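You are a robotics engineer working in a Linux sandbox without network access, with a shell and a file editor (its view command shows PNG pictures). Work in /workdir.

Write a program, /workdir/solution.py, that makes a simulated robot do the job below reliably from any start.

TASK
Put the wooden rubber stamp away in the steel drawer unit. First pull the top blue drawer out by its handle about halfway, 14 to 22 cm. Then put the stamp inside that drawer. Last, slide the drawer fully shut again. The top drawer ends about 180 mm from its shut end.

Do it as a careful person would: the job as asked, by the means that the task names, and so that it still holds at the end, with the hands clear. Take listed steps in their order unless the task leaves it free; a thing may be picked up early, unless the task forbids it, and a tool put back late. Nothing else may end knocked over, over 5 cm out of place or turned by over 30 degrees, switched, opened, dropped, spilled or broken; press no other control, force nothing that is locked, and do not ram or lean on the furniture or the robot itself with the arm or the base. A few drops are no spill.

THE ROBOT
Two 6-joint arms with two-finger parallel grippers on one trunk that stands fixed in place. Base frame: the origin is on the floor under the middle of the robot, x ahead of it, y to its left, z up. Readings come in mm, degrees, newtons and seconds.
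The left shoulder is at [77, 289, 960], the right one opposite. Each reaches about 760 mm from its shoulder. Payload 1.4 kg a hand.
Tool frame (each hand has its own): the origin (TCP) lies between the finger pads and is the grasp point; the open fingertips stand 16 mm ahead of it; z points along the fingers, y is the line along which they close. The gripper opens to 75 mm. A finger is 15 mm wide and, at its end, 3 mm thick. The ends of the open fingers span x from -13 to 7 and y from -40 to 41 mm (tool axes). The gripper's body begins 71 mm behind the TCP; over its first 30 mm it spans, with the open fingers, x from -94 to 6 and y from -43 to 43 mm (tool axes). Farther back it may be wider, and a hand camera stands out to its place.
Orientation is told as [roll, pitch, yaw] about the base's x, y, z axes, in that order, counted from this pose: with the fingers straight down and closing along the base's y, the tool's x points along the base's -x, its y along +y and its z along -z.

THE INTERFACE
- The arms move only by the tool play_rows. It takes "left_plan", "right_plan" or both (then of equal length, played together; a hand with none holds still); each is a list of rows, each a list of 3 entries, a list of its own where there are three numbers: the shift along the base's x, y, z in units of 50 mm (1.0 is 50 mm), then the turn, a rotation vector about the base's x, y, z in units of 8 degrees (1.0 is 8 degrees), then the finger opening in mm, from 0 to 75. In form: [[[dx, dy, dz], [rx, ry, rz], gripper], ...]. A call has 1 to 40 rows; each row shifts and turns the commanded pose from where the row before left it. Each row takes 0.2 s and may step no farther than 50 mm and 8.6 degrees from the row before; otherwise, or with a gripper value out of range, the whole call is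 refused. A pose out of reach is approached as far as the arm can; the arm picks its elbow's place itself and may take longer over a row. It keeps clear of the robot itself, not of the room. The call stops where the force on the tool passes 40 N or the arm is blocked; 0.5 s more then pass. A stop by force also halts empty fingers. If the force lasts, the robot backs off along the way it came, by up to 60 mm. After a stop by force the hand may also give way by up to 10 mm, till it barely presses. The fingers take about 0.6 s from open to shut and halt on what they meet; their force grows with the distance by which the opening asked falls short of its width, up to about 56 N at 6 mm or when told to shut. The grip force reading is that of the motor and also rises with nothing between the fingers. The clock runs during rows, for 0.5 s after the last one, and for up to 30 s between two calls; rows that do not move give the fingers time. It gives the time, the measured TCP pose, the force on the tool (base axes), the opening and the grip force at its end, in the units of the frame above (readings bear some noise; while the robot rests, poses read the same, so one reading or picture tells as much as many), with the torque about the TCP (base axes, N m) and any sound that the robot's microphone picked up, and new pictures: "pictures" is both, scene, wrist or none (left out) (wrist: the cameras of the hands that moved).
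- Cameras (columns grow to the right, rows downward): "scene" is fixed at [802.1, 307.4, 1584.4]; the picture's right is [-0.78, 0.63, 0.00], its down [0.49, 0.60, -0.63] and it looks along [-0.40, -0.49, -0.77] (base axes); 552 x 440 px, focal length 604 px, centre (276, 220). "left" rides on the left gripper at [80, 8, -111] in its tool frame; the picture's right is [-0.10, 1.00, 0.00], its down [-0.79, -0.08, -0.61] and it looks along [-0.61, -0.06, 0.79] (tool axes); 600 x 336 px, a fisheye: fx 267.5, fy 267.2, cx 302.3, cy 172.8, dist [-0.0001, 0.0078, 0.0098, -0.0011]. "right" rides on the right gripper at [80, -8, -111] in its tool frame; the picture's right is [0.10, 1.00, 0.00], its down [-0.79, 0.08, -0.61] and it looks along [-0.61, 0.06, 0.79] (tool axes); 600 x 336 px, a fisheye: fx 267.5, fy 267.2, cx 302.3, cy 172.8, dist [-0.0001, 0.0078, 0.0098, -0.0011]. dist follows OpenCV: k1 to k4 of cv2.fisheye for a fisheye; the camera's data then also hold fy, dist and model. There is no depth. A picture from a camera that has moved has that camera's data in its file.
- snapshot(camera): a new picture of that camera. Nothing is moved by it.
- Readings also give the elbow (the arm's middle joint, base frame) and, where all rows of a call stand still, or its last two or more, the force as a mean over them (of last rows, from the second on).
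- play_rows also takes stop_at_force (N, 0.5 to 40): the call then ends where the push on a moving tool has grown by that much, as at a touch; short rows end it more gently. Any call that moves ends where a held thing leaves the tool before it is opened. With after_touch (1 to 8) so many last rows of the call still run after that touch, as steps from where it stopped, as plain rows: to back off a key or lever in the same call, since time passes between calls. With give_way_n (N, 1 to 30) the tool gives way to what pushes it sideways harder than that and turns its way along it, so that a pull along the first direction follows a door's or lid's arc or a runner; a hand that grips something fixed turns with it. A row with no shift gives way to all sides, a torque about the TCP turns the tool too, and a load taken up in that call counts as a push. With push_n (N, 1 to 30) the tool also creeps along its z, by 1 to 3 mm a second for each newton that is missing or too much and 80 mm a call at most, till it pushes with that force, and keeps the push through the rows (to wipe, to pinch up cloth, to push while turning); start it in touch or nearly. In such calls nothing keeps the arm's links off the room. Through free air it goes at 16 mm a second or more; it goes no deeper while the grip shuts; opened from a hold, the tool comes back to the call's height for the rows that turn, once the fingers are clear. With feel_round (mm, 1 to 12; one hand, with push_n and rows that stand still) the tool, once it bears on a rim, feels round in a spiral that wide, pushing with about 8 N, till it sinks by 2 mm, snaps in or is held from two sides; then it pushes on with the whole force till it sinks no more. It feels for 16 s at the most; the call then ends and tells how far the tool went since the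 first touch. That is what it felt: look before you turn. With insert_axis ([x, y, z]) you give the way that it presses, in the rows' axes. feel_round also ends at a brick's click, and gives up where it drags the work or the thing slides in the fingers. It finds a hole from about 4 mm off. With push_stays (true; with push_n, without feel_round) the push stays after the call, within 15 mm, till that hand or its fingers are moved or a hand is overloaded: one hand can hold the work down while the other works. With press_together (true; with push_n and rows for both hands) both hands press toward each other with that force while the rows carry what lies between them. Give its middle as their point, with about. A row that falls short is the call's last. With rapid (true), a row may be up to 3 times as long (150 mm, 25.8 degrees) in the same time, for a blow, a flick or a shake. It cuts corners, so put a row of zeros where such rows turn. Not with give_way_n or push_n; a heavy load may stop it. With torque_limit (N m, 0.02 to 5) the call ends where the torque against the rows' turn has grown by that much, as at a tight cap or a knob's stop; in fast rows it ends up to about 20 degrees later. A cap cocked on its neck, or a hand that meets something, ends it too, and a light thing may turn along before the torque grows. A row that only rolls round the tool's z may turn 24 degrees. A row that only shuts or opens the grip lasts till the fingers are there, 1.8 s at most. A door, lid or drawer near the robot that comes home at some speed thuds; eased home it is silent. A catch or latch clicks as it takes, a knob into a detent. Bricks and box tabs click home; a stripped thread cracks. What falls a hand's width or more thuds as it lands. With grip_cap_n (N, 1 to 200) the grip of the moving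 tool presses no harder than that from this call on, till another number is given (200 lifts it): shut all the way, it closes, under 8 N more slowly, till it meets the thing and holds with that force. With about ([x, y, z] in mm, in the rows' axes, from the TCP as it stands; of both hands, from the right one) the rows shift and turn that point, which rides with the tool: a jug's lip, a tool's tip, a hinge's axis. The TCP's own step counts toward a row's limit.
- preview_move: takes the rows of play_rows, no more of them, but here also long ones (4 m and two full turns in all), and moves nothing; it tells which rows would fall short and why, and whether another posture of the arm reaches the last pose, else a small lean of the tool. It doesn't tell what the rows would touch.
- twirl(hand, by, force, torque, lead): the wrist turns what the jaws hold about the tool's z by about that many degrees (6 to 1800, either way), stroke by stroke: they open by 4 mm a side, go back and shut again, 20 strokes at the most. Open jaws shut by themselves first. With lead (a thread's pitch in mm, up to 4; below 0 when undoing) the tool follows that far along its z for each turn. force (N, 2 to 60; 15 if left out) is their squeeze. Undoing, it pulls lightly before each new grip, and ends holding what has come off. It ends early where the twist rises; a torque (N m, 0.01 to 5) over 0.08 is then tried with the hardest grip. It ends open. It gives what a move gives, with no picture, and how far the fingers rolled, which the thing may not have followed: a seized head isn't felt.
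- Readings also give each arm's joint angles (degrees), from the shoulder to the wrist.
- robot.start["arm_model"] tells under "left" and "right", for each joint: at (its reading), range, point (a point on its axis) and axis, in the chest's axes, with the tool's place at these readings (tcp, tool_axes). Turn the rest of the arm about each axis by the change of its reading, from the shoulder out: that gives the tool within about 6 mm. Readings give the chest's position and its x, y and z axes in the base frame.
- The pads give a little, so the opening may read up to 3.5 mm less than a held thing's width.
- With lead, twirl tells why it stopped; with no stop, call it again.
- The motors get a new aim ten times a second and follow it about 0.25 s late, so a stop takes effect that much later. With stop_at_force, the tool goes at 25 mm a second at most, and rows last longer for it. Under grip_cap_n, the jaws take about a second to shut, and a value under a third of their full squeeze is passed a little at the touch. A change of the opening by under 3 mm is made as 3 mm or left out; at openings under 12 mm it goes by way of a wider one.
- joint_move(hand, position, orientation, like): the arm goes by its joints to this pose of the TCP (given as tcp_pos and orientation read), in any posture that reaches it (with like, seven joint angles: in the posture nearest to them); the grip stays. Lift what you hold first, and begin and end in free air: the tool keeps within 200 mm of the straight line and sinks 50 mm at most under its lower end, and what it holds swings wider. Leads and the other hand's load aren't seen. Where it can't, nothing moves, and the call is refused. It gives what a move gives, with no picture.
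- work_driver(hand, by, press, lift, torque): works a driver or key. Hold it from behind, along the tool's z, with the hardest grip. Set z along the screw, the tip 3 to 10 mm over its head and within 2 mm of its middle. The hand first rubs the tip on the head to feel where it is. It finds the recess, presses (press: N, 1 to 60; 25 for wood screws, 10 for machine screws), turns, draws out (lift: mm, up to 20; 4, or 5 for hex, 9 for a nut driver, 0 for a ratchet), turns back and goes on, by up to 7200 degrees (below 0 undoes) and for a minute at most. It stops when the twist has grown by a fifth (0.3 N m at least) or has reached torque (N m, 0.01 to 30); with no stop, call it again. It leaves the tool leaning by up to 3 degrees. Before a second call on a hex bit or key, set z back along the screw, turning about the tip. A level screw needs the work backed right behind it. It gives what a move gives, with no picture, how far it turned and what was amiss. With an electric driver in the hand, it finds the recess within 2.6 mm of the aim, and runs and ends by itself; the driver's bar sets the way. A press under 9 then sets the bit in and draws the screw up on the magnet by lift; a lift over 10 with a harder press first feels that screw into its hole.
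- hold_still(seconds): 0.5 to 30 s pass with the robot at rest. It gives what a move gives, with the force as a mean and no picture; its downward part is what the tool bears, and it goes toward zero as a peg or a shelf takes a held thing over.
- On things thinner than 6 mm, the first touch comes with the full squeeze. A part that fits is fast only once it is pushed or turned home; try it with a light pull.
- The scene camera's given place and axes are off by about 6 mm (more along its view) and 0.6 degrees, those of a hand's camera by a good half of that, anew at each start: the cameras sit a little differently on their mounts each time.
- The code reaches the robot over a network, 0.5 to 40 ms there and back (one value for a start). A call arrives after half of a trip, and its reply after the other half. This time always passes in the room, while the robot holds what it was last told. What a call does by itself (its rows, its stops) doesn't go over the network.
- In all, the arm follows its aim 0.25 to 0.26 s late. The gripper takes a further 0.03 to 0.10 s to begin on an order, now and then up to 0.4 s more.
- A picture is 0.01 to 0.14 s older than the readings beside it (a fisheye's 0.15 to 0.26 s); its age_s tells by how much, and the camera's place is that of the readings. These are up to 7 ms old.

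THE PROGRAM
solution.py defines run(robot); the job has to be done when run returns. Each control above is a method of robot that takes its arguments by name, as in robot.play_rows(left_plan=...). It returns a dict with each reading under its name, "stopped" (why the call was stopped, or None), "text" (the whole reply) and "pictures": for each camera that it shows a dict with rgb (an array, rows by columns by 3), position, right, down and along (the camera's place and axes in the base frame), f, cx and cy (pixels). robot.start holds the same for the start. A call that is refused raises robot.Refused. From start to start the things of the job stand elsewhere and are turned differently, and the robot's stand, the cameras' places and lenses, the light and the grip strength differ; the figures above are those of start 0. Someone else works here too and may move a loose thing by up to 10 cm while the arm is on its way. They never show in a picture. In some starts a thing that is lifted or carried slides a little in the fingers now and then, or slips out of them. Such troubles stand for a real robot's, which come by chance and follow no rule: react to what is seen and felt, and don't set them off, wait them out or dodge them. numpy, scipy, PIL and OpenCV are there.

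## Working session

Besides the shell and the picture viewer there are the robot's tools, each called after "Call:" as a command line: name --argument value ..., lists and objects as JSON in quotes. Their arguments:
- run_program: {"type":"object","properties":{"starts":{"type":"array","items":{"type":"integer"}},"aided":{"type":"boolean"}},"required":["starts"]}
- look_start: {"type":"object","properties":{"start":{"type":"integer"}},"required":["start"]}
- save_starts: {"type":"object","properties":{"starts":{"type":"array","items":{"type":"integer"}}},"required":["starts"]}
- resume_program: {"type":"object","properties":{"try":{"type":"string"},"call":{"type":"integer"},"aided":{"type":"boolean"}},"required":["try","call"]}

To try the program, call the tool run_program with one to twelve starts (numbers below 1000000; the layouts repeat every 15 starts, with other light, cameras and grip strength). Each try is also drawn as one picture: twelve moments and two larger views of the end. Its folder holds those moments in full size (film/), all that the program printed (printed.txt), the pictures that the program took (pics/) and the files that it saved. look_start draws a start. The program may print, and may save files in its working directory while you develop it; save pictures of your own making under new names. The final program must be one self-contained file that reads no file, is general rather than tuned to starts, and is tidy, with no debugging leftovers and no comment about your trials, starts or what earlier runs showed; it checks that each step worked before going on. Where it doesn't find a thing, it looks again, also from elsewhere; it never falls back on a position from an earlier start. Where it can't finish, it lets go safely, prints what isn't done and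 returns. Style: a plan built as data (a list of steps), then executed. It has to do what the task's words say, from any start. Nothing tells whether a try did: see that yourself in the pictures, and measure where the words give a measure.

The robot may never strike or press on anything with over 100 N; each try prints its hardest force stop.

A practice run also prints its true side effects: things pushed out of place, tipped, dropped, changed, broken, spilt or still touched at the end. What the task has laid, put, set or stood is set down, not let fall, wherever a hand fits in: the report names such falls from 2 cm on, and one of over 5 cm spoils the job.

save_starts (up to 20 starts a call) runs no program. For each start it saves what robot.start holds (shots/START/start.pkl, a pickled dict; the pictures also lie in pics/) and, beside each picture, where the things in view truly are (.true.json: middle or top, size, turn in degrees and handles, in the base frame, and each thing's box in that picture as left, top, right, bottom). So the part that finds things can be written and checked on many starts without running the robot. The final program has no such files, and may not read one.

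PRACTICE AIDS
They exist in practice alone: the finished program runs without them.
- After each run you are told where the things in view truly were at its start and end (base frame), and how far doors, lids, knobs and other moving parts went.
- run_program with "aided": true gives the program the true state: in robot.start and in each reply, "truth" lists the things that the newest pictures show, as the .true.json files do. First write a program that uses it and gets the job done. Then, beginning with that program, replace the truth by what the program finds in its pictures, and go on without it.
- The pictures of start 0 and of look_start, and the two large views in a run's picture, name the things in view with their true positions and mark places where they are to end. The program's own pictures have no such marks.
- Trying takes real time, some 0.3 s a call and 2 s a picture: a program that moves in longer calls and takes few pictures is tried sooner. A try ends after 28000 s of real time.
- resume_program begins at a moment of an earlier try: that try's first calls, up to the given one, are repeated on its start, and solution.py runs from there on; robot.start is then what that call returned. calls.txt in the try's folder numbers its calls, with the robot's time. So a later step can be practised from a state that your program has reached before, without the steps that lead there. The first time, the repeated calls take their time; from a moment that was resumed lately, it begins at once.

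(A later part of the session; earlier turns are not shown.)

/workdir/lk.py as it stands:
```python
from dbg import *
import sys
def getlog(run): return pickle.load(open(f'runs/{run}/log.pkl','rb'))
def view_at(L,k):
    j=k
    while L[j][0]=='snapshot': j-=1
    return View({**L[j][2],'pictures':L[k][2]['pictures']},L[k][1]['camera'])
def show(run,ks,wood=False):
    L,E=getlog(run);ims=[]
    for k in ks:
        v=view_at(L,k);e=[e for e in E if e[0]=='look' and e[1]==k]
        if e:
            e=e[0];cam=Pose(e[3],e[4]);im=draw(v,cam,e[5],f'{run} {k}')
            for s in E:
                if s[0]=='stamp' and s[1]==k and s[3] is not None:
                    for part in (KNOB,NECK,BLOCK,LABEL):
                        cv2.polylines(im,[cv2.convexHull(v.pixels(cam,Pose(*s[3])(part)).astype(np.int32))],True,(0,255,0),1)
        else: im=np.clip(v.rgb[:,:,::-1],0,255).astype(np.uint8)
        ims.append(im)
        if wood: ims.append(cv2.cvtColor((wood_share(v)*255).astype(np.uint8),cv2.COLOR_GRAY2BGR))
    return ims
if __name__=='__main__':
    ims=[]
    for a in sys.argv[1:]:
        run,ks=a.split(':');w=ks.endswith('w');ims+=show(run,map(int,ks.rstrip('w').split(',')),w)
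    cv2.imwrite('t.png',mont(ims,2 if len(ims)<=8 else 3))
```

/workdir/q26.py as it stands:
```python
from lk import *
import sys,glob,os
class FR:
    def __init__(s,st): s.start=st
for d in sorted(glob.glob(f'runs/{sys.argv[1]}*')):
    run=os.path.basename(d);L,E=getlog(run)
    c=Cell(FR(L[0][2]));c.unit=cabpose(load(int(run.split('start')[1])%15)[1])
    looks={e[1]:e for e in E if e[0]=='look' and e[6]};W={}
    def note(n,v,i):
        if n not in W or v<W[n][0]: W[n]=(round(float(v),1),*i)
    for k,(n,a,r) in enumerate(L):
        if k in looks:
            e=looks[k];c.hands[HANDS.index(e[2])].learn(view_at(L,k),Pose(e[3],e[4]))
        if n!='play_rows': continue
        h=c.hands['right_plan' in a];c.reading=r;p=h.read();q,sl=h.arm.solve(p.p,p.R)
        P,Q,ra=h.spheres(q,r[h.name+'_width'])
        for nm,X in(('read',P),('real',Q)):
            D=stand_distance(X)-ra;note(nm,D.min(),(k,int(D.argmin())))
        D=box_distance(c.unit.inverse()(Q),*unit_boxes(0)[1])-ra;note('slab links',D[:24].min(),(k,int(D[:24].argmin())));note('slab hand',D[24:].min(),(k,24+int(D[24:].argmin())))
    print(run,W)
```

Call:
run_program --starts '[410016,520011,530016,540006,550011,560016]'

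```text
start 410016: the program ran to its end; ended at 183 s after 119 calls; force stops 0; side effects: none; picture: runs/025_start410016/film.png
truly, at the start (base frame, mm): top drawer middle [567.0, 80.0, 593.0], slid to 0.0 (shut 0.0, open 360.0); rubber stamp middle [491.0, -40.0, 784.0], turned 155.0 degrees; spray bottle trigger middle [693.0, 255.0, 970.0], turned to -0.0 degrees (shut 0.0, open 20.0)
truly, at the end (base frame, mm): top drawer middle [567.0, 80.0, 593.0], slid to -0.0 (shut 0.0, open 360.0)
truly, parts that move: top drawer slides from 0 (shut) to 360 (open) mm: 0 at the start, 0 to 161.7 on the way, -0 at the end; spray bottle trigger turns from 0 (shut) to 20 (open) degrees: -0 at the start, -0 to -0 on the way, -0 at the end; middle drawer slides from 0 (shut) to 360 (open) mm: 0 at the start, 0 to 0 on the way, 0 at the end
The stamp is in the top drawer, and the drawer is shut.

start 520011: the program ran to its end; ended at 178 s after 105 calls; force stops 0; side effects: none; picture: runs/025_start520011/film.png
truly, at the start (base frame, mm): top drawer middle [567.0, 80.0, 593.0], slid to 0.0 (shut 0.0, open 360.0); rubber stamp middle [491.0, -40.0, 784.0], turned 155.0 degrees; spray bottle trigger middle [693.0, 255.0, 970.0], turned to -0.0 degrees (shut 0.0, open 20.0); red reject tray middle [720.0, 80.0, 780.0], turned -90.0 degrees; spray bottle middle [730.0, 255.0, 880.0], turned 0.0 degrees
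truly, at the end (base frame, mm): top drawer middle [567.0, 80.0, 593.0], slid to -0.0 (shut 0.0, open 360.0)
truly, parts that move: top drawer slides from 0 (shut) to 360 (open) mm: 0 at the start, 0 to 164.2 on the way, -0 at the end; spray bottle trigger turns from 0 (shut) to 20 (open) degrees: -0 at the start, -0 to -0 on the way, -0 at the end; middle drawer slides from 0 (shut) to 360 (open) mm: 0 at the start, 0 to 0 on the way, 0 at the end
The stamp is in the top drawer, and the drawer is shut.

start 530016: the program ran to its end; ended at 170 s after 106 calls; force stops 0; side effects: none; picture: runs/025_start530016/film.png
truly, at the start (base frame, mm): top drawer middle [567.0, 80.0, 593.0], slid to 0.0 (shut 0.0, open 360.0); rubber stamp middle [491.0, -40.0, 784.0], turned 155.0 degrees; spray bottle trigger middle [693.0, 255.0, 970.0], turned to -0.0 degrees (shut 0.0, open 20.0); spray bottle middle [730.0, 255.0, 880.0], turned 0.0 degrees; red reject tray middle [720.0, 80.0, 780.0], turned -90.0 degrees
truly, at the end (base frame, mm): top drawer middle [567.0, 80.0, 593.0], slid to -0.0 (shut 0.0, open 360.0); spray bottle trigger middle [693.0, 255.0, 970.0], turned to -0.0 degrees (shut 0.0, open 20.0)
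truly, parts that move: top drawer slides from 0 (shut) to 360 (open) mm: 0 at the start, 0 to 159.5 on the way, -0 at the end; spray bottle trigger turns from 0 (shut) to 20 (open) degrees: -0 at the start, -0 to -0 on the way, -0 at the end; middle drawer slides from 0 (shut) to 360 (open) mm: 0 at the start, 0 to 0 on the way, 0 at the end
The stamp is in the top drawer, and the drawer is shut.

start 540006: the program ran to its end; ended at 198 s after 115 calls; force stops 0; side effects: none; picture: runs/025_start540006/film.png
truly, at the start (base frame, mm): top drawer middle [567.0, 80.0, 593.0], slid to 0.0 (shut 0.0, open 360.0); rubber stamp middle [491.0, -40.0, 784.0], turned 155.0 degrees; spray bottle trigger middle [693.0, 255.0, 970.0], turned to -0.0 degrees (shut 0.0, open 20.0)
truly, at the end (base frame, mm): top drawer middle [567.0, 80.0, 593.0], slid to -0.0 (shut 0.0, open 360.0); rubber stamp middle [529.0, -26.0, 584.0], turned -175.0 degrees; spray bottle trigger middle [693.0, 255.0, 970.0], turned to -0.0 degrees (shut 0.0, open 20.0)
truly, parts that move: top drawer slides from 0 (shut) to 360 (open) mm: 0 at the start, 0 to 163.7 on the way, -0 at the end; spray bottle trigger turns from 0 (shut) to 20 (open) degrees: -0 at the start, -0 to -0 on the way, -0 at the end; middle drawer slides from 0 (shut) to 360 (open) mm: 0 at the start, 0 to 0 on the way, 0 at the end
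The stamp is in the top drawer, and the drawer is shut.

start 550011: the program ran to its end; ended at 184 s after 109 calls; force stops 0; side effects: none; picture: runs/025_start550011/film.png
truly, at the start (base frame, mm): top drawer middle [567.0, 80.0, 593.0], slid to 0.0 (shut 0.0, open 360.0); rubber stamp middle [491.0, -40.0, 784.0], turned 155.0 degrees; spray bottle trigger middle [693.0, 255.0, 970.0], turned to -0.0 degrees (shut 0.0, open 20.0); spray bottle middle [729.0, 255.0, 880.0], turned 0.0 degrees; red reject tray middle [720.0, 80.0, 780.0], turned -90.0 degrees
truly, at the end (base frame, mm): top drawer middle [567.0, 80.0, 593.0], slid to -0.0 (shut 0.0, open 360.0); spray bottle trigger middle [693.0, 255.0, 970.0], turned to -0.0 degrees (shut 0.0, open 20.0)
truly, parts that move: top drawer slides from 0 (shut) to 360 (open) mm: 0 at the start, 0 to 163.6 on the way, -0 at the end; spray bottle trigger turns from 0 (shut) to 20 (open) degrees: -0 at the start, -0 to -0 on the way, -0 at the end; middle drawer slides from 0 (shut) to 360 (open) mm: 0 at the start, 0 to 0 on the way, 0 at the end
The stamp is in the top drawer, and the drawer is shut.

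start 560016: the program ran to its end; ended at 173 s after 100 calls; force stops 0; side effects: none; picture: runs/025_start560016/film.png
truly, at the start (base frame, mm): top drawer middle [567.0, 80.0, 593.0], slid to 0.0 (shut 0.0, open 360.0); rubber stamp middle [491.0, -40.0, 784.0], turned 155.0 degrees; spray bottle trigger middle [693.0, 255.0, 970.0], turned to -0.0 degrees (shut 0.0, open 20.0); spray bottle middle [729.0, 255.0, 880.0], turned 0.0 degrees; red reject tray middle [720.0, 80.0, 780.0], turned -90.0 degrees; kitchen scale tare button middle [734.0, 445.0, 769.0], slid to -0.0 (shut 0.0, open 2.0)
truly, at the end (base frame, mm): top drawer middle [567.0, 80.0, 593.0], slid to -0.0 (shut 0.0, open 360.0); spray bottle trigger middle [693.0, 255.0, 970.0], turned to -0.0 degrees (shut 0.0, open 20.0)
truly, parts that move: top drawer slides from 0 (shut) to 360 (open) mm: 0 at the start, 0 to 160.4 on the way, -0 at the end; spray bottle trigger turns from 0 (shut) to 20 (open) degrees: -0 at the start, -0 to -0 on the way, -0 at the end; kitchen scale tare button slides from 0 (shut) to 2 (open) mm: -0 at the start, -0 to -0 on the way, -0 at the end; middle drawer slides from 0 (shut) to 360 (open) mm: 0 at the start, 0 to 0 on the way, 0 at the end
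The stamp is in the top drawer, and the drawer is shut.
```

```bash
cd /workdir && for r in 025_start410016 025_start540006; do sed -n '/plan_pull/,$p' runs/$r/trace.txt | cut -c1-175 | grep -v "route\|FOLLOW"; done | awk '/plan_pick/{skip=1} /plan_push/{skip=0} !skip' ; grep -c -E "leant|thud" runs/025*/trace.txt;  OMP_NUM_THREADS=1 python q26.py 025
```

```text
  plan_pull ['left', -1.0, 18.0, 0.0, 0.0, 0.0, 90.0, [0.0, 632.0]] 0.2s
4 r t14.9 at [  72.8  531.5 1019.9] lag [ 0.2  0.5 -0.8] 0.6d F [-3.6  1.1  2.6] w 75.0 op None  
5 l t18.6 at [ 34.9   1.8 752.6] lag [-2.8  1.8  4.6] 0.8d F [-0.2 -0.5  2.7] w 33.5 op None  
6 l t19.4 at [ 34.9   1.8 752.6] lag [-2.8  1.8  4.6] 0.8d F [-0.4  0.5  1.9] w 33.5 op None  
  LOOK 7 True n119 s0.66 m0.78 op 0.0 true None shift [ 1.8 -5.8  1.9] twist [1.9 1.6 2.9] 1.3s
  plan_pull ['left', -1.0, 18.0, 0.0, 0.0, 0.0, 90.0, [0.0, 632.0]] 0.0s
8 l t22.6 at [ 16.7   1.7 697.1] lag [2.2 0.1 2.2] 0.4d F [ 3.4 -2.8  2.8] w 33.5 op None  
9 l t23.4 at [ 16.6   1.8 697.2] lag [2.1 0.2 2.3] 0.4d F [ 1.7 -3.2  1.9] w 33.5 op None  
  LOOK 10 True n88 s0.54 m0.63 op 0.0 true None shift [ 3.5 -5.6  2.8] twist [1.6 1.5 2.6] 0.7s
  plan_pull ['left', -1.0, 18.0, 0.0, 0.0, 0.0, 90.0, [0.0, 632.0]] 0.0s
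11 l t25.6 at [  8.6   1.4 662.8] lag [-0.7  0.3  3.7] 0.5d F [ 2.6 -1.9  2.4] w 33.5 op None  
12 l t26.4 at [  8.5   1.4 662.9] lag [-0.8  0.3  3.8] 0.5d F [ 1.9 -1.8  2.7] w 33.5 op None  
  LOOK 13 True n70 s0.47 m0.51 op 0.0 true None shift [ 2.8 -6.4  2.8] twist [1.4 1.6 2.5] 0.7s
  plan_pull ['left', -1.0, 18.0, 0.0, 0.0, 0.0, 90.0, [0.0, 632.0]] 0.0s
14 l t28.7 at [  0.5  -0.7 629.4] lag [ 1.2 -0.9  3.7] 0.7d F [ 2.6 -1.   2.8] w 33.5 op None  
15 l t29.8 at [ -1.4   1.1 629.6] lag [-0.7  0.8  3.9] 0.7d F [ 0.8 -0.6  1.7] w 11.2 op None  
16 l t32.2 at [ 72.3   4.1 629.8] lag [-17.    3.8   4.1] 3.1d F [-4.5 -1.1  0.2] w 11.2 op None  
17 l t33.3 at [ 93.2   4.5 630.2] lag [-17.4   4.2   4.5] 3.4d F [-5.9 -1.2 -0.2] w 11.2 op None  
18 l t34.7 at [ 92.    3.6 630.5] lag [-1.2 -0.8  0.3] 0.4d F [-0.7 -1.9  1.9] w 11.2 op None  
19 l t35.8 at [ 91.8   4.  630.6] lag [-1.4 -0.4  0.4] 0.4d F [ 0.4 -2.1  0.6] w 34.2 op None  
  plan_hook ['left', -1.0, 0.0, 10.0, 0.0, 11.0, 160.0, [0.0, 632.0]] 0.0s
20 l t36.6 at [ 91.8   4.1 630.6] lag [-1.4 -0.3  0.4] 0.4d F [ 0.9 -2.2  0.9] w 34.2 op None  
  LOOK 21 True n42 s0.44 m0.49 op 93.1 true None shift [-0.4 -8.  -0.2] twist [2.2 1.6 2.9] 0.6s
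22 l t39.0 at [101.6   1.1 632.5] lag [-2.5  1.7  3.4] 1.0d F [ 1.7 -1.6  2.7] w 34.2 op None  
23 l t40.9 at [151.3   3.8 629.3] lag [-19.7   4.3   0.2] 4.3d F [-4.3  1.3 -1.9] w 34.5 op None  
24 l t42.2 at [173.4   3.7 628.8] lag [-22.2   4.2  -0.3] 4.1d F [-5.   1.6 -2.7] w 34.5 op None  
25 l t43.8 at [169.5   4.4 629.5] lag [-3.9  0.7  0.7] 0.4d F [ 1.8 -1.2  2. ] w 34.2 op None  
26 l t44.9 at [167.1   4.1 629.3] lag [-1.8  0.4  0.4] 0.5d F [ 0.2 -0.5  2.5] w 34.2 op None  
27 l t46.7 at [166.5  10.6 676.4] lag [-2.4 -2.7 -4.4] 0.7d F [-0.6 -0.9 -1.2] w 34.2 op None  
  plan_view ['left', (array([ 86. , -86.6, 840. ]), 'z', [0.0, 0.0, -1.0], 'x', [0.5, -0.87, 0.0])] 0.0s
28 l t52.2 at [ 84.2 -86.5 841.8] lag [-1.7  0.1  1.8] 0.5d F [ 5.8 -3.6 -0.1] w 34.2 op None  
29 l t52.9 at [ 84.1 -86.4 841.9] lag [-1.8  0.2  1.9] 0.5d F [ 3.4 -1.4 -0.8] w 34.2 op None  
  LOOK 30 True n110 s0.73 m0.71 op 157.1 true None shift [-2.3 -3.2 -7.8] twist [0.7 3.  2.9] 1.0s
  STAMP scene None true None 0.6s
  plan_view ['left', (array([-30.5,  59. , 930. ]), 'z', [-0.2, 0.17, -0.97], 'x', [0.74, -0.62, -0.26])] 0.0s
32 l t57.1 at [-34.5  57.4 932.3] lag [-4.  -1.6  2.3] 0.4d F [ 6.2 -4.9 -2.2] w 34.2 op None  
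33 l t57.9 at [-34.5  57.4 932.3] lag [-4.  -1.6  2.3] 0.4d F [ 3.6 -3.2 -1.5] w 34.2 op None  
  LOOK 34 True n44 s0.61 m0.74 op 157.1 true None shift [ -1.3   4.8 -10.3] twist [1.7 1.5 2.9] 0.9s
  STAMP left (array([-104.1,  125.1,  780.8]), 'standing', False, 0.87, 1.0) true None 0.3s
  plan_push ['left', -1.0, 2.0, 0.0, 0.0, 19.0, 47.07, [-26.0, 711.0]] 0.5s
81 l t114.5 at [148.8   1.4 830.2] lag [-5.5  1.4 -2. ] 0.5d F [-2.3  2.3 -1. ] w 0.0 op None  
82 l t115.2 at [148.8   1.4 830.2] lag [-5.5  1.4 -2. ] 0.6d F [-2.   2.6 -0.4] w 0.0 op None  
  LOOK 83 True n90 s0.65 m0.47 op 158.9 true None shift [-0.8  6.  -6.9] twist [0.9 2.1 3.3] 1.1s
  plan_push ['left', -1.0, 2.0, 0.0, 0.0, 19.0, 48.94, [-26.0, 711.0]] 0.0s
84 l t118.3 at [154.4  -1.3 775.7] lag [-5.8  1.   3.8] 0.6d F [-0.8 -0.1  2. ] w 0.0 op None  
85 l t119.1 at [154.4  -1.3 775.7] lag [-5.8  1.   3.8] 0.6d F [-1.  -0.3  0.8] w 0.0 op None  
  LOOK 86 True n97 s0.69 m0.56 op 159.1 true None shift [-0.8  5.1 -6.2] twist [0.4 2.8 3.8] 0.6s
  plan_push ['left', -1.0, 2.0, 0.0, 0.0, 19.0, 49.1, [-26.0, 711.0]] 0.0s
87 l t121.3 at [150.9  -3.2 743.4] lag [-4.   1.1  4.5] 0.5d F [ 1.5 -1.4  2.2] w 0.0 op None  
88 l t122.0 at [150.9  -3.2 743.4] lag [-4.   1.1  4.5] 0.5d F [-0.6 -0.2  1.7] w 0.0 op None  
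  LOOK 89 True n76 s0.63 m0.52 op 158.1 true None shift [-1.   4.  -6.3] twist [0.3 3.3 3.5] 0.7s
  plan_push ['left', -1.0, 2.0, 0.0, 0.0, 19.0, 48.13, [-26.0, 711.0]] 0.0s
90 l t124.3 at [144.3   8.8 709.7] lag [-2.7 -1.6  2.9] 0.4d F [1.9 0.4 3.5] w 0.0 op None  
91 l t125.3 at [148.2   1.4 708.7] lag [-7.1  5.1  2.3] 1.3d F [-0.3  0.9  3. ] w 0.0 op None  
92 l t128.2 at [ 48.9  -0.5 697.5] lag [14.6 -0.5 -4.2] 3.2d F [ 6.3 -1.   2.9] w 0.0 op None  
93 l t130.2 at [ 64.9  -3.  694.2] lag [-2.  -2.6 -3.3] 0.9d F [-1.3  0.4 -1.5] w 0.0 op None  
94 l t131.7 at [ 64.7  -0.5 739.9] lag [-2.2 -0.1 -2.6] 0.3d F [-1.5  2.5 -2.4] w 0.0 op None  
95 l t132.5 at [ 64.8  -0.5 739.8] lag [-2.1 -0.1 -2.7] 0.3d F [-1.8  1.2 -2.8] w 0.0 op None  
  LOOK 96 True n78 s0.57 m0.61 op 80.1 true None shift [-0.5  3.8 -1.9] twist [1.3 2.2 3.4] 0.7s
  plan_push ['left', -1.0, 18.0, 0.0, 0.0, 19.0, 0.0, [0.0, 632.0]] 0.2s
97 l t135.0 at [131.6  -0.9 741.9] lag [-4.3 -0.9 -0.3] 0.4d F [-1.6  4.2 -3.8] w 0.0 op None  
98 l t135.7 at [131.9  -0.8 741.8] lag [-4.  -0.8 -0.4] 0.4d F [-0.1  2.2 -2.7] w 0.0 op None  
  LOOK 99 True n138 s0.68 m0.68 op 80.0 true None shift [1.  2.4 0.4] twist [1.3 1.4 3.4] 0.8s
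  plan_push ['left', -1.0, 18.0, 0.0, 0.0, 19.0, 0.0, [0.0, 632.0]] 0.0s
100 l t138.5 at [114.8   0.1 691.2] lag [-1.4 -0.2  2.9] 0.5d F [ 1.2 -1.5  1.6] w 0.0 op None  
101 l t139.2 at [114.8   0.1 691.3] lag [-1.4 -0.2  3. ] 0.5d F [ 1.9 -0.5  1.9] w 0.0 op None  
  LOOK 102 True n112 s0.64 m0.64 op 78.3 true None shift [-0.8 -4.4  1.1] twist [1.8 1.4 3.1] 0.7s
  plan_push ['left', -1.0, 18.0, 0.0, 0.0, 19.0, 0.0, [0.0, 632.0]] 0.0s
103 l t141.5 at [101.9   5.2 657.9] lag [0.  0.9 2.3] 0.4d F [ 1.5 -1.8  2.1] w 0.0 op None  
104 l t142.2 at [103.8   0.2 657.6] lag [-5.1  5.1  3.6] 1.1d F [ 1.8 -0.4  0.3] w 0.0 op None  
105 l t143.0 at [104.    0.1 657.5] lag [-4.9  5.   3.5] 1.0d F [0.2 0.8 2.1] w 0.0 op None  
  LOOK 106 True n95 s0.62 m0.64 op 78.8 true None shift [-1.  -6.9  0.8] twist [2.2 1.5 2.3] 0.7s
  plan_push ['left', -1.0, 18.0, 0.0, 0.0, 19.0, 0.0, [0.0, 632.0]] 0.0s
107 l t145.3 at [ 92.1  -0.1 624.4] lag [-1.7  1.5  3.4] 0.3d F [ 2.2 -2.3  4.7] w 0.0 op None  
108 l t146.0 at [ 93.4   1.  623.1] lag [-5.3  3.9  3.7] 0.5d F [ 0.6 -0.6  1.4] w 0.0 op None  
109 l t148.2 at [ 34.6  -2.  620.7] lag [12.5 -2.  -2.1] 2.2d F [ 5.1 -1.2  3.5] w 0.0 op None  
110 l t149.5 at [ 23.   -1.8 620.7] lag [12.5 -1.8 -2.1] 2.3d F [ 5.1 -0.7  3.2] w 0.0 op None  
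111 l t155.1 at [ 16.8  -2.  620.4] lag [14.3 -2.  -2.4] 2.7d F [ 6.1 -0.7  3.8] w 0.0 op None  
112 l t160.6 at [  9.9  -2.1 620.3] lag [15.4 -2.1 -2.5] 2.8d F [ 7.  -1.5  3.7] w 0.0 op None  
113 l t166.2 at [  4.2  -2.1 620.1] lag [17.7 -2.1 -2.7] 2.9d F [ 6.7 -1.8  3.1] w 0.0 op None  
114 l t171.7 at [  3.5  -2.5 619.7] lag [25.  -2.5 -3.1] 4.0d F [ 9.4 -0.8  6.4] w 0.0 op None  
115 l t173.7 at [ 20.7  -5.3 620.6] lag [ 3.1 -2.7 -4.1] 1.1d F [-2.3  1.3 -3.3] w 0.0 op None  
116 l t175.2 at [ 45.4  -5.6 663.8] lag [ 2.7 -0.8 -3.5] 0.4d F [-2.2  1.8 -5.6] w 0.0 op None  
117 l t175.9 at [ 45.5  -5.7 663.6] lag [ 2.8 -0.9 -3.7] 0.4d F [-1.9 -0.  -3. ] w 0.0 op None  
  LOOK 118 True n168 s0.74 m0.86 op -3.3 true None shift [-1.4 -7.8  2.2] twist [2.3 1.  2.7] 0.8s
119 l t183.3 at [  81.8 -369.2 1016.4] lag [ 1.7 -0.  -4.6] 1.1d F [-0.8  0.1 -1.9] w 0.0 op None  
PRINT The stamp is in the top drawer, and the drawer is shut.
  plan_pull ['left', -1.0, 21.0, 10.0, 0.0, 0.0, 90.0, [0.0, 632.0]] 0.2s
4 r t12.9 at [  69.7  534.4 1021.1] lag [-1.  -0.2 -2.2] 0.5d F [-2.2 -0.2  1.6] w 75.0 op None  
5 l t16.8 at [ 41.2  22.4 747.5] lag [-1.9  1.2  3.3] 1.4d F [ 0.2 -0.5  1.2] w 33.9 op None  
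6 l t17.5 at [ 41.2  22.3 747.5] lag [-1.9  1.1  3.3] 1.4d F [-0.1 -0.2  0.9] w 33.9 op None  
  LOOK 7 True n151 s0.71 m0.77 op 0.0 true None shift [ 4.1 -7.2  2.2] twist [2.5 1.7 2.9] 1.3s
  plan_pull ['left', -1.0, 21.0, 10.0, 0.0, 0.0, 90.0, [0.0, 632.0]] 0.0s
8 l t20.8 at [ 24.9   7.3 692.3] lag [2.3 0.3 2.2] 0.4d F [ 2.4 -2.5  1.8] w 33.9 op None  
9 l t21.5 at [ 24.9   7.4 692.3] lag [2.3 0.4 2.2] 0.4d F [ 2.  -2.7  2.9] w 33.9 op None  
  LOOK 10 True n130 s0.65 m0.69 op 0.0 true None shift [ 5.  -6.9  2.5] twist [2.5 2.1 2.5] 0.7s
  plan_pull ['left', -1.0, 21.0, 10.0, 0.0, 0.0, 90.0, [0.0, 632.0]] 0.0s
11 l t23.8 at [ 10.9   5.4 662.2] lag [ 1.  -0.3  3.8] 0.5d F [ 2.7 -2.5  3.5] w 33.9 op None  
12 l t24.5 at [ 10.9   5.4 662.2] lag [ 1.  -0.3  3.8] 0.6d F [ 1.9 -1.5  2.5] w 33.9 op None  
  LOOK 13 True n88 s0.52 m0.68 op 0.0 true None shift [ 4.9 -7.2  2.9] twist [2.7 2.5 2. ] 0.7s
  plan_pull ['left', -1.0, 21.0, 10.0, 0.0, 0.0, 90.0, [0.0, 632.0]] 0.0s
14 l t26.7 at [ -1.4   1.  629.9] lag [0.5 1.4 4.5] 0.4d F [-0.1  0.7  1.3] w 33.9 op None  
15 l t27.9 at [ -2.4   0.9 629.6] lag [-0.5  1.4  4.2] 0.5d F [1.1 0.6 2.7] w 10.9 op None  
16 l t30.2 at [ 71.4   3.6 630.2] lag [-16.7   4.1   4.8] 3.0d F [-5.2  0.3  0. ] w 10.9 op None  
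17 l t31.3 at [ 93.9   3.6 630.7] lag [-15.4   4.    5.3] 3.0d F [-4.9  0.4  0. ] w 10.9 op None  
18 l t32.4 at [ 92.    2.9 630.5] lag [-1.9 -0.6 -0.2] 0.4d F [ 1.7 -2.7  2.7] w 10.9 op None  
19 l t33.5 at [ 92.2   3.6 630.9] lag [-1.7  0.1  0.2] 0.5d F [ 0.  -0.8 -0.8] w 33.9 op None  
  plan_hook ['left', -1.0, 0.0, 10.0, 0.0, 11.0, 160.0, [0.0, 632.0]] 0.0s
20 l t34.3 at [ 92.2   3.6 630.9] lag [-1.7  0.1  0.2] 0.5d F [ 0.1 -0.2 -0.6] w 33.9 op None  
  LOOK 21 True n64 s0.51 m0.51 op 94.4 true None shift [ 3.4 -9.6  1.3] twist [3.1 2.1 2.7] 0.6s
22 l t36.7 at [104.    1.8 632.2] lag [-1.3  2.4  3.2] 1.0d F [ 1.3 -2.   2.2] w 33.9 op None  
23 l t38.6 at [151.7   3.8 628.8] lag [-19.3   4.3  -0.2] 4.5d F [-3.7  0.2  1.8] w 34.2 op None  
24 l t39.9 at [176.8   4.2 628.5] lag [-18.5   4.8  -0.5] 4.2d F [-5.1  3.5 -3. ] w 34.2 op None  
25 l t41.2 at [174.4   5.3 629.2] lag [-2.4  1.1  0.7] 0.4d F [ 0.6 -0.9  1.8] w 33.9 op None  
26 l t42.4 at [172.4   5.1 628.6] lag [0.1 0.9 0. ] 0.4d F [-0.9  2.6 -1.4] w 33.9 op None  
27 l t44.1 at [174.5  12.6 677.3] lag [ 0.3 -1.3 -3.4] 0.3d F [-0.9  1.2 -2.3] w 33.9 op None  
  plan_view ['left', (array([ 87.7, -86.6, 840. ]), 'z', [0.0, 0.0, -1.0], 'x', [0.5, -0.87, 0.0])] 0.0s
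28 l t49.1 at [ 86.9 -83.5 838.2] lag [-0.7  3.1 -1.8] 0.5d F [-1.9  2.6 -1.5] w 33.9 op None  
29 l t49.9 at [ 86.9 -84.3 838.4] lag [-0.7  2.3 -1.6] 0.3d F [-2.8  1.9 -0.9] w 33.9 op None  
  LOOK 30 True n107 s0.72 m0.70 op 159.7 true None shift [-0.3 -5.  -6. ] twist [1.3 3.3 3. ] 1.0s
  STAMP scene (array([-117.4,  112.7,  783.5]), 'standing', False, 0.85, 1.0) true None 0.3s
  plan_push ['right', 1.0, 0.0, 0.0, 0.0, 19.0, 49.72, [-26.0, 711.0]] 0.5s
75 r t115.7 at [149.4   0.1 836. ] lag [-3.3  0.1  3. ] 0.6d F [2.4 7.5 0.2] w 0.0 op None  
76 r t116.4 at [149.4  -0.1 836.1] lag [-3.3 -0.1  3.1] 0.6d F [ 2.   6.  -0.7] w 0.0 op None  
  LOOK 77 True n91 s0.76 m0.50 op 162.3 true None shift [-11.    6.7  -4. ] twist [ 3.1  0.8 -3. ] 1.0s
  plan_push ['right', 1.0, -14.0, 0.0, 0.0, 34.4, 52.32, [-26.0, 711.0]] 0.0s
78 r t119.1 at [153.1   0.1 787.6] lag [0.1 0.  4.2] 0.9d F [2.3 3.8 0.5] w 0.0 op None  
79 r t119.8 at [153.1   0.2 787.7] lag [0.1 0.1 4.3] 0.9d F [2.7 3.6 1.4] w 0.0 op None  
  LOOK 80 True n90 s0.75 m0.63 op 162.1 true None shift [-9.4  6.7 -3.9] twist [ 3.6  1.2 -2.7] 0.6s
  plan_push ['right', 1.0, -14.0, 0.0, 0.0, 34.4, 52.14, [-26.0, 711.0]] 0.0s
81 r t122.2 at [164.1   4.8 743.9] lag [-4.3 -1.3  5. ] 0.9d F [1.3 3.4 2.3] w 0.0 op None  
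82 r t123.3 at [162.6   3.6 746.7] lag [ 1.4  6.  -8.9] 1.5d F [-0.8  0.5 -1.5] w 0.0 op None  
83 r t124.1 at [162.5   3.6 746.7] lag [ 1.3  6.  -8.9] 1.4d F [-0.7  0.5 -2.7] w 0.0 op None  
  LOOK 84 True n53 s0.63 m0.55 op 164.1 true None shift [-11.1   7.   -3.1] twist [ 4.1  1.1 -2.8] 0.6s
  plan_push ['right', 1.0, -14.0, 0.0, 0.0, 34.4, 54.09, [-26.0, 711.0]] 0.0s
85 r t126.4 at [173.7   3.1 714.1] lag [-3.3 -2.8  6.3] 0.8d F [0.1 1.7 1.5] w 0.0 op None  
86 r t127.6 at [172.9   0.4 714.6] lag [ 0.7  7.4 -7.9] 1.4d F [ 0.3 -0.5 -2.2] w 0.0 op None  
87 r t130.7 at [ 60.   -2.1 707.8] lag [18.4 -2.1  4. ] 3.3d F [4.5 0.1 3.9] w 0.0 op None  
88 r t132.6 at [ 78.4   1.4 700.3] lag [ 0.5  3.5 -7.5] 1.3d F [-2.4 -4.4 -2.7] w 0.0 op None  
89 r t134.1 at [ 78.3   1.8 742.9] lag [ 0.4  3.9 -9.9] 1.3d F [-1.5 -1.8 -2.6] w 0.0 op None  
90 r t134.8 at [ 78.3   1.8 742.9] lag [ 0.4  3.9 -9.9] 1.2d F [-1.1 -2.3 -2.8] w 0.0 op None  
  LOOK 91 True n92 s0.70 m0.58 op 97.4 true None shift [-9.5  6.8 -1.6] twist [ 3.2 -0.  -3.4] 1.2s
  plan_push ['right', 1.0, 8.0, 0.0, 0.0, 19.0, 0.0, [0.0, 632.0]] 0.2s
92 r t137.6 at [131.1   0.6 742.8] lag [-2.1  0.6 -7.3] 0.5d F [-1.1 -3.1 -1.7] w 0.0 op None  
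93 r t138.3 at [131.1   0.6 742.9] lag [-2.1  0.6 -7.2] 0.5d F [-1.3 -3.5 -2.1] w 0.0 op None  
  LOOK 94 True n136 s0.72 m0.68 op 95.9 true None shift [-12.4   8.1  -0.3] twist [ 3.  -0.4 -2.8] 0.7s
  plan_push ['right', 1.0, 8.0, 0.0, 0.0, 19.0, 0.0, [0.0, 632.0]] 0.0s
95 r t141.0 at [125.3   0.4 692.3] lag [ 0.8 -0.3  4.5] 0.3d F [1.8 2.  2.8] w 0.0 op None  
96 r t141.7 at [125.3   0.3 692.4] lag [ 0.7 -0.4  4.6] 0.3d F [2.1 4.1 2. ] w 0.0 op None  
  LOOK 97 True n97 s0.63 m0.68 op 93.7 true None shift [-13.6   7.9  -0.6] twist [ 3.3  0.1 -2.9] 0.7s
  plan_push ['right', 1.0, 8.0, 0.0, 0.0, 19.0, 0.0, [0.0, 632.0]] 0.0s
98 r t144.0 at [116.9  -0.2 660.2] lag [ 0.5 -1.   3.9] 0.7d F [1.8 5.7 2.6] w 0.0 op None  
99 r t144.7 at [116.9  -0.3 660.3] lag [ 0.5 -1.1  4. ] 0.7d F [1.7 4.1 2. ] w 0.0 op None  
  LOOK 100 True n83 s0.61 m0.74 op 91.9 true None shift [-15.9   8.6  -0.6] twist [ 3.6  0.5 -3.7] 0.7s
  plan_push ['right', 1.0, 10.0, 0.0, 0.0, 19.0, 0.0, [0.0, 632.0]] 0.0s
101 r t146.9 at [106.4  -5.4 628.3] lag [ 1.2 -2.7  3.3] 0.4d F [2.4 4.2 3.3] w 0.0 op None  
102 r t147.6 at [110.5   0.7 626.6] lag [-2.  -6.5  4.4] 1.1d F [-0.7 -1.6  1.6] w 0.0 op None  
103 r t150.1 at [ 36.7  -2.  625.6] lag [14.6 -2.   2.8] 2.4d F [4.9 1.7 3.2] w 0.0 op None  
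104 r t151.6 at [ 22.7  -2.2 624.4] lag [14.3 -2.2  1.6] 2.2d F [7.3 4.9 4.6] w 0.0 op None  
105 r t157.2 at [ 18.1  -2.7 623.7] lag [17.7 -2.7  0.9] 2.2d F [5.9 5.2 3.6] w 0.0 op None  
106 r t162.7 at [  9.9  -2.4 624.1] lag [17.5 -2.4  1.3] 2.1d F [6.  2.2 4.1] w 0.0 op None  
107 r t168.2 at [  3.3  -2.7 623.7] lag [18.9 -2.7  0.9] 2.2d F [5.9 2.5 4.6] w 0.0 op None  
108 r t173.7 at [ -1.9  -2.7 623.2] lag [21.7 -2.7  0.4] 2.2d F [6.6 4.4 4.4] w 0.0 op None  
109 r t179.3 at [ -5.3  -2.4 622.7] lag [26.3 -2.4 -0.1] 2.7d F [7.4 4.5 4.7] w 0.0 op None  
110 r t184.8 at [ -5.6  -2.1 622.1] lag [34.  -2.1 -0.7] 3.8d F [8.8 3.2 5.7] w 0.0 op None  
111 r t186.9 at [ 16.9   2.4 618.3] lag [ 8.5  4.5 -8.8] 1.2d F [-2.8 -3.8 -3.8] w 0.0 op None  
112 r t188.6 at [ 47.8   3.  659.7] lag [ 7.4  1.4 -8.6] 0.5d F [-0.8 -0.3 -0.7] w 0.0 op None  
113 r t189.3 at [ 47.7   2.9 660.1] lag [ 7.3  1.3 -8.2] 0.5d F [-2.8 -3.3 -2.9] w 0.0 op None  
  LOOK 114 True n163 s0.72 m0.91 op -2.3 true None shift [-9.9 10.5  0.2] twist [ 2.6 -1.  -3.1] 0.8s
115 r t197.9 at [  65.7  541.7 1018.4] lag [ 4.4  0.8 -0.8] 0.5d F [-2.8  1.9  2.3] w 0.0 op None  
PRINT The stamp is in the top drawer, and the drawer is shut.
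runs/025_start410016/trace.txt:0
runs/025_start520011/trace.txt:0
runs/025_start530016/trace.txt:1
runs/025_start540006/trace.txt:0
runs/025_start550011/trace.txt:0
runs/025_start560016/trace.txt:3
025_start410016 {'read': (11.1, 24, 9), 'real': (8.3, 24, 9), 'slab links': (32.2, 114, 17), 'slab hand': (17.8, 15, 33)}
025_start520011 {'read': (9.8, 27, 9), 'real': (12.6, 27, 9), 'slab links': (24.2, 68, 16), 'slab hand': (12.2, 15, 37)}
025_start530016 {'read': (13.7, 24, 9), 'real': (5.0, 24, 9), 'slab links': (29.7, 62, 16), 'slab hand': (17.5, 14, 37)}
025_start540006 {'read': (10.6, 24, 9), 'real': (4.4, 24, 9), 'slab links': (17.7, 15, 17), 'slab hand': (20.4, 15, 33)}
025_start550011 {'read': (11.5, 27, 9), 'real': (2.4, 27, 9), 'slab links': (31.4, 68, 16), 'slab hand': (16.6, 15, 33)}
025_start560016 {'read': (10.7, 24, 9), 'real': (12.4, 24, 9), 'slab links': (31.5, 59, 16), 'slab hand': (16.6, 15, 33)}
```

```bash
cd /workdir && grep -h -E "leant|thud" runs/025*/trace.txt | cut -c1-330; sed -n '/plan_hook/,/plan_view/p' runs/025_start560016/trace.txt | cut -c1-260 | head -14; grep -h plan_push runs/025_start5[2356]*/trace.txt | grep -v "0.0s"
```

```text
100 r t151.4 at [  3.7   0.6 621.1] lag [20.8  0.6 -1.6] 3.0d F [7.6 5.5 4.1] w 0.0 op None  ['heard: thud']
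58 r t90.5 at [ 20.1 112.4 617.6] lag [-4.9 -5.2  8.7] 1.2d F [1.4 3.5 4.1] w 27.7 op None  ['the right forearm leant on something, up to 4 N']
59 r t91.6 at [ 18.4 110.5 616.5] lag [-6.5 -7.1 11.6] 1.7d F [2.9 5.2 5. ] w 27.7 op None  ['the right forearm leant on something, up to 7 N']
60 r t92.7 at [ 17.8 110.4 617.5] lag [-0.6 -0.1  1. ] 0.1d F [1.  2.4 0.1] w 27.7 op None  ['the right forearm leant on something, up to 5 N']
  plan_hook ['left', -1.0, 0.0, 10.0, 0.0, 11.0, 160.0, [0.0, 632.0]] 0.0s
20 l t36.0 at [ 91.7   0.5 630.7] lag [-1.1 -1.   0.3] 0.4d F [-0.5  0.6 -1.7] w 34.2 op None  
  LOOK 21 True n41 s0.44 m0.51 op 93.9 true None shift [-0.4 -4.9 -0.1] twist [2.8 1.1 4.3] 0.6s
22 l t38.4 at [100.9   2.5 632.2] lag [-4.   3.   3.1] 1.5d F [ 2.5 -3.2  4.3] w 34.2 op None  
23 l t40.3 at [151.6   4.4 628.9] lag [-19.4   5.   -0.2] 4.3d F [-6.3  1.2 -3.3] w 34.4 op None  
24 l t41.4 at [170.1   3.8 628.3] lag [-18.2   4.3  -0.8] 4.0d F [-4.1  1.  -1.3] w 34.4 op None out of reach ["left hand out of reach, approached as far as the arm can: row 3 (row 3: the arm would meet the robot's body; short by 4.0 mm and 0.0 degrees)"]
25 l t42.7 at [168.4   3.1 628.2] lag [-1.7 -0.7 -0.1] 0.4d F [ 0.3 -1.2  0.1] w 34.2 op None  
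26 l t43.9 at [166.4   3.8 627.5] lag [ 0.8  0.  -1. ] 0.5d F [-2.3  2.5 -1.9] w 34.2 op None  
27 l t45.6 at [166.8  10.1 676.9] lag [-1.3 -2.4 -3.9] 0.3d F [-1.7  0.4 -1.6] w 34.2 op None  
  plan_view ['left', (array([ 84.3, -86.6, 840. ]), 'z', [0.0, 0.0, -1.0], 'x', [0.5, -0.87, 0.0])] 0.0s
  plan_push ['right', 1.0, 0.0, 0.0, 0.0, 19.0, 50.27, [-26.0, 711.0]] 0.5s
  plan_push ['right', 1.0, 12.0, 0.0, 0.0, 19.0, 0.0, [0.0, 632.0]] 0.2s
  plan_push ['right', 1.0, 0.0, 0.0, 0.0, 19.0, 52.58, [-26.0, 711.0]] 0.5s
  plan_push ['right', 1.0, 14.0, 0.0, 0.0, 19.0, 0.0, [0.0, 632.0]] 0.2s
  plan_push ['right', 1.0, -12.0, -10.0, 0.0, 32.2, 56.39, [-26.0, 711.0]] 0.5s
  plan_push ['right', 1.0, 12.0, 0.0, 0.0, 19.0, 0.0, [0.0, 632.0]] 0.2s
  plan_push ['right', 1.0, 2.0, 0.0, 0.0, 19.0, 47.64, [-26.0, 711.0]] 0.5s
  plan_push ['right', 1.0, 12.0, 0.0, 0.0, 19.0, 0.0, [0.0, 632.0]] 0.2s
```

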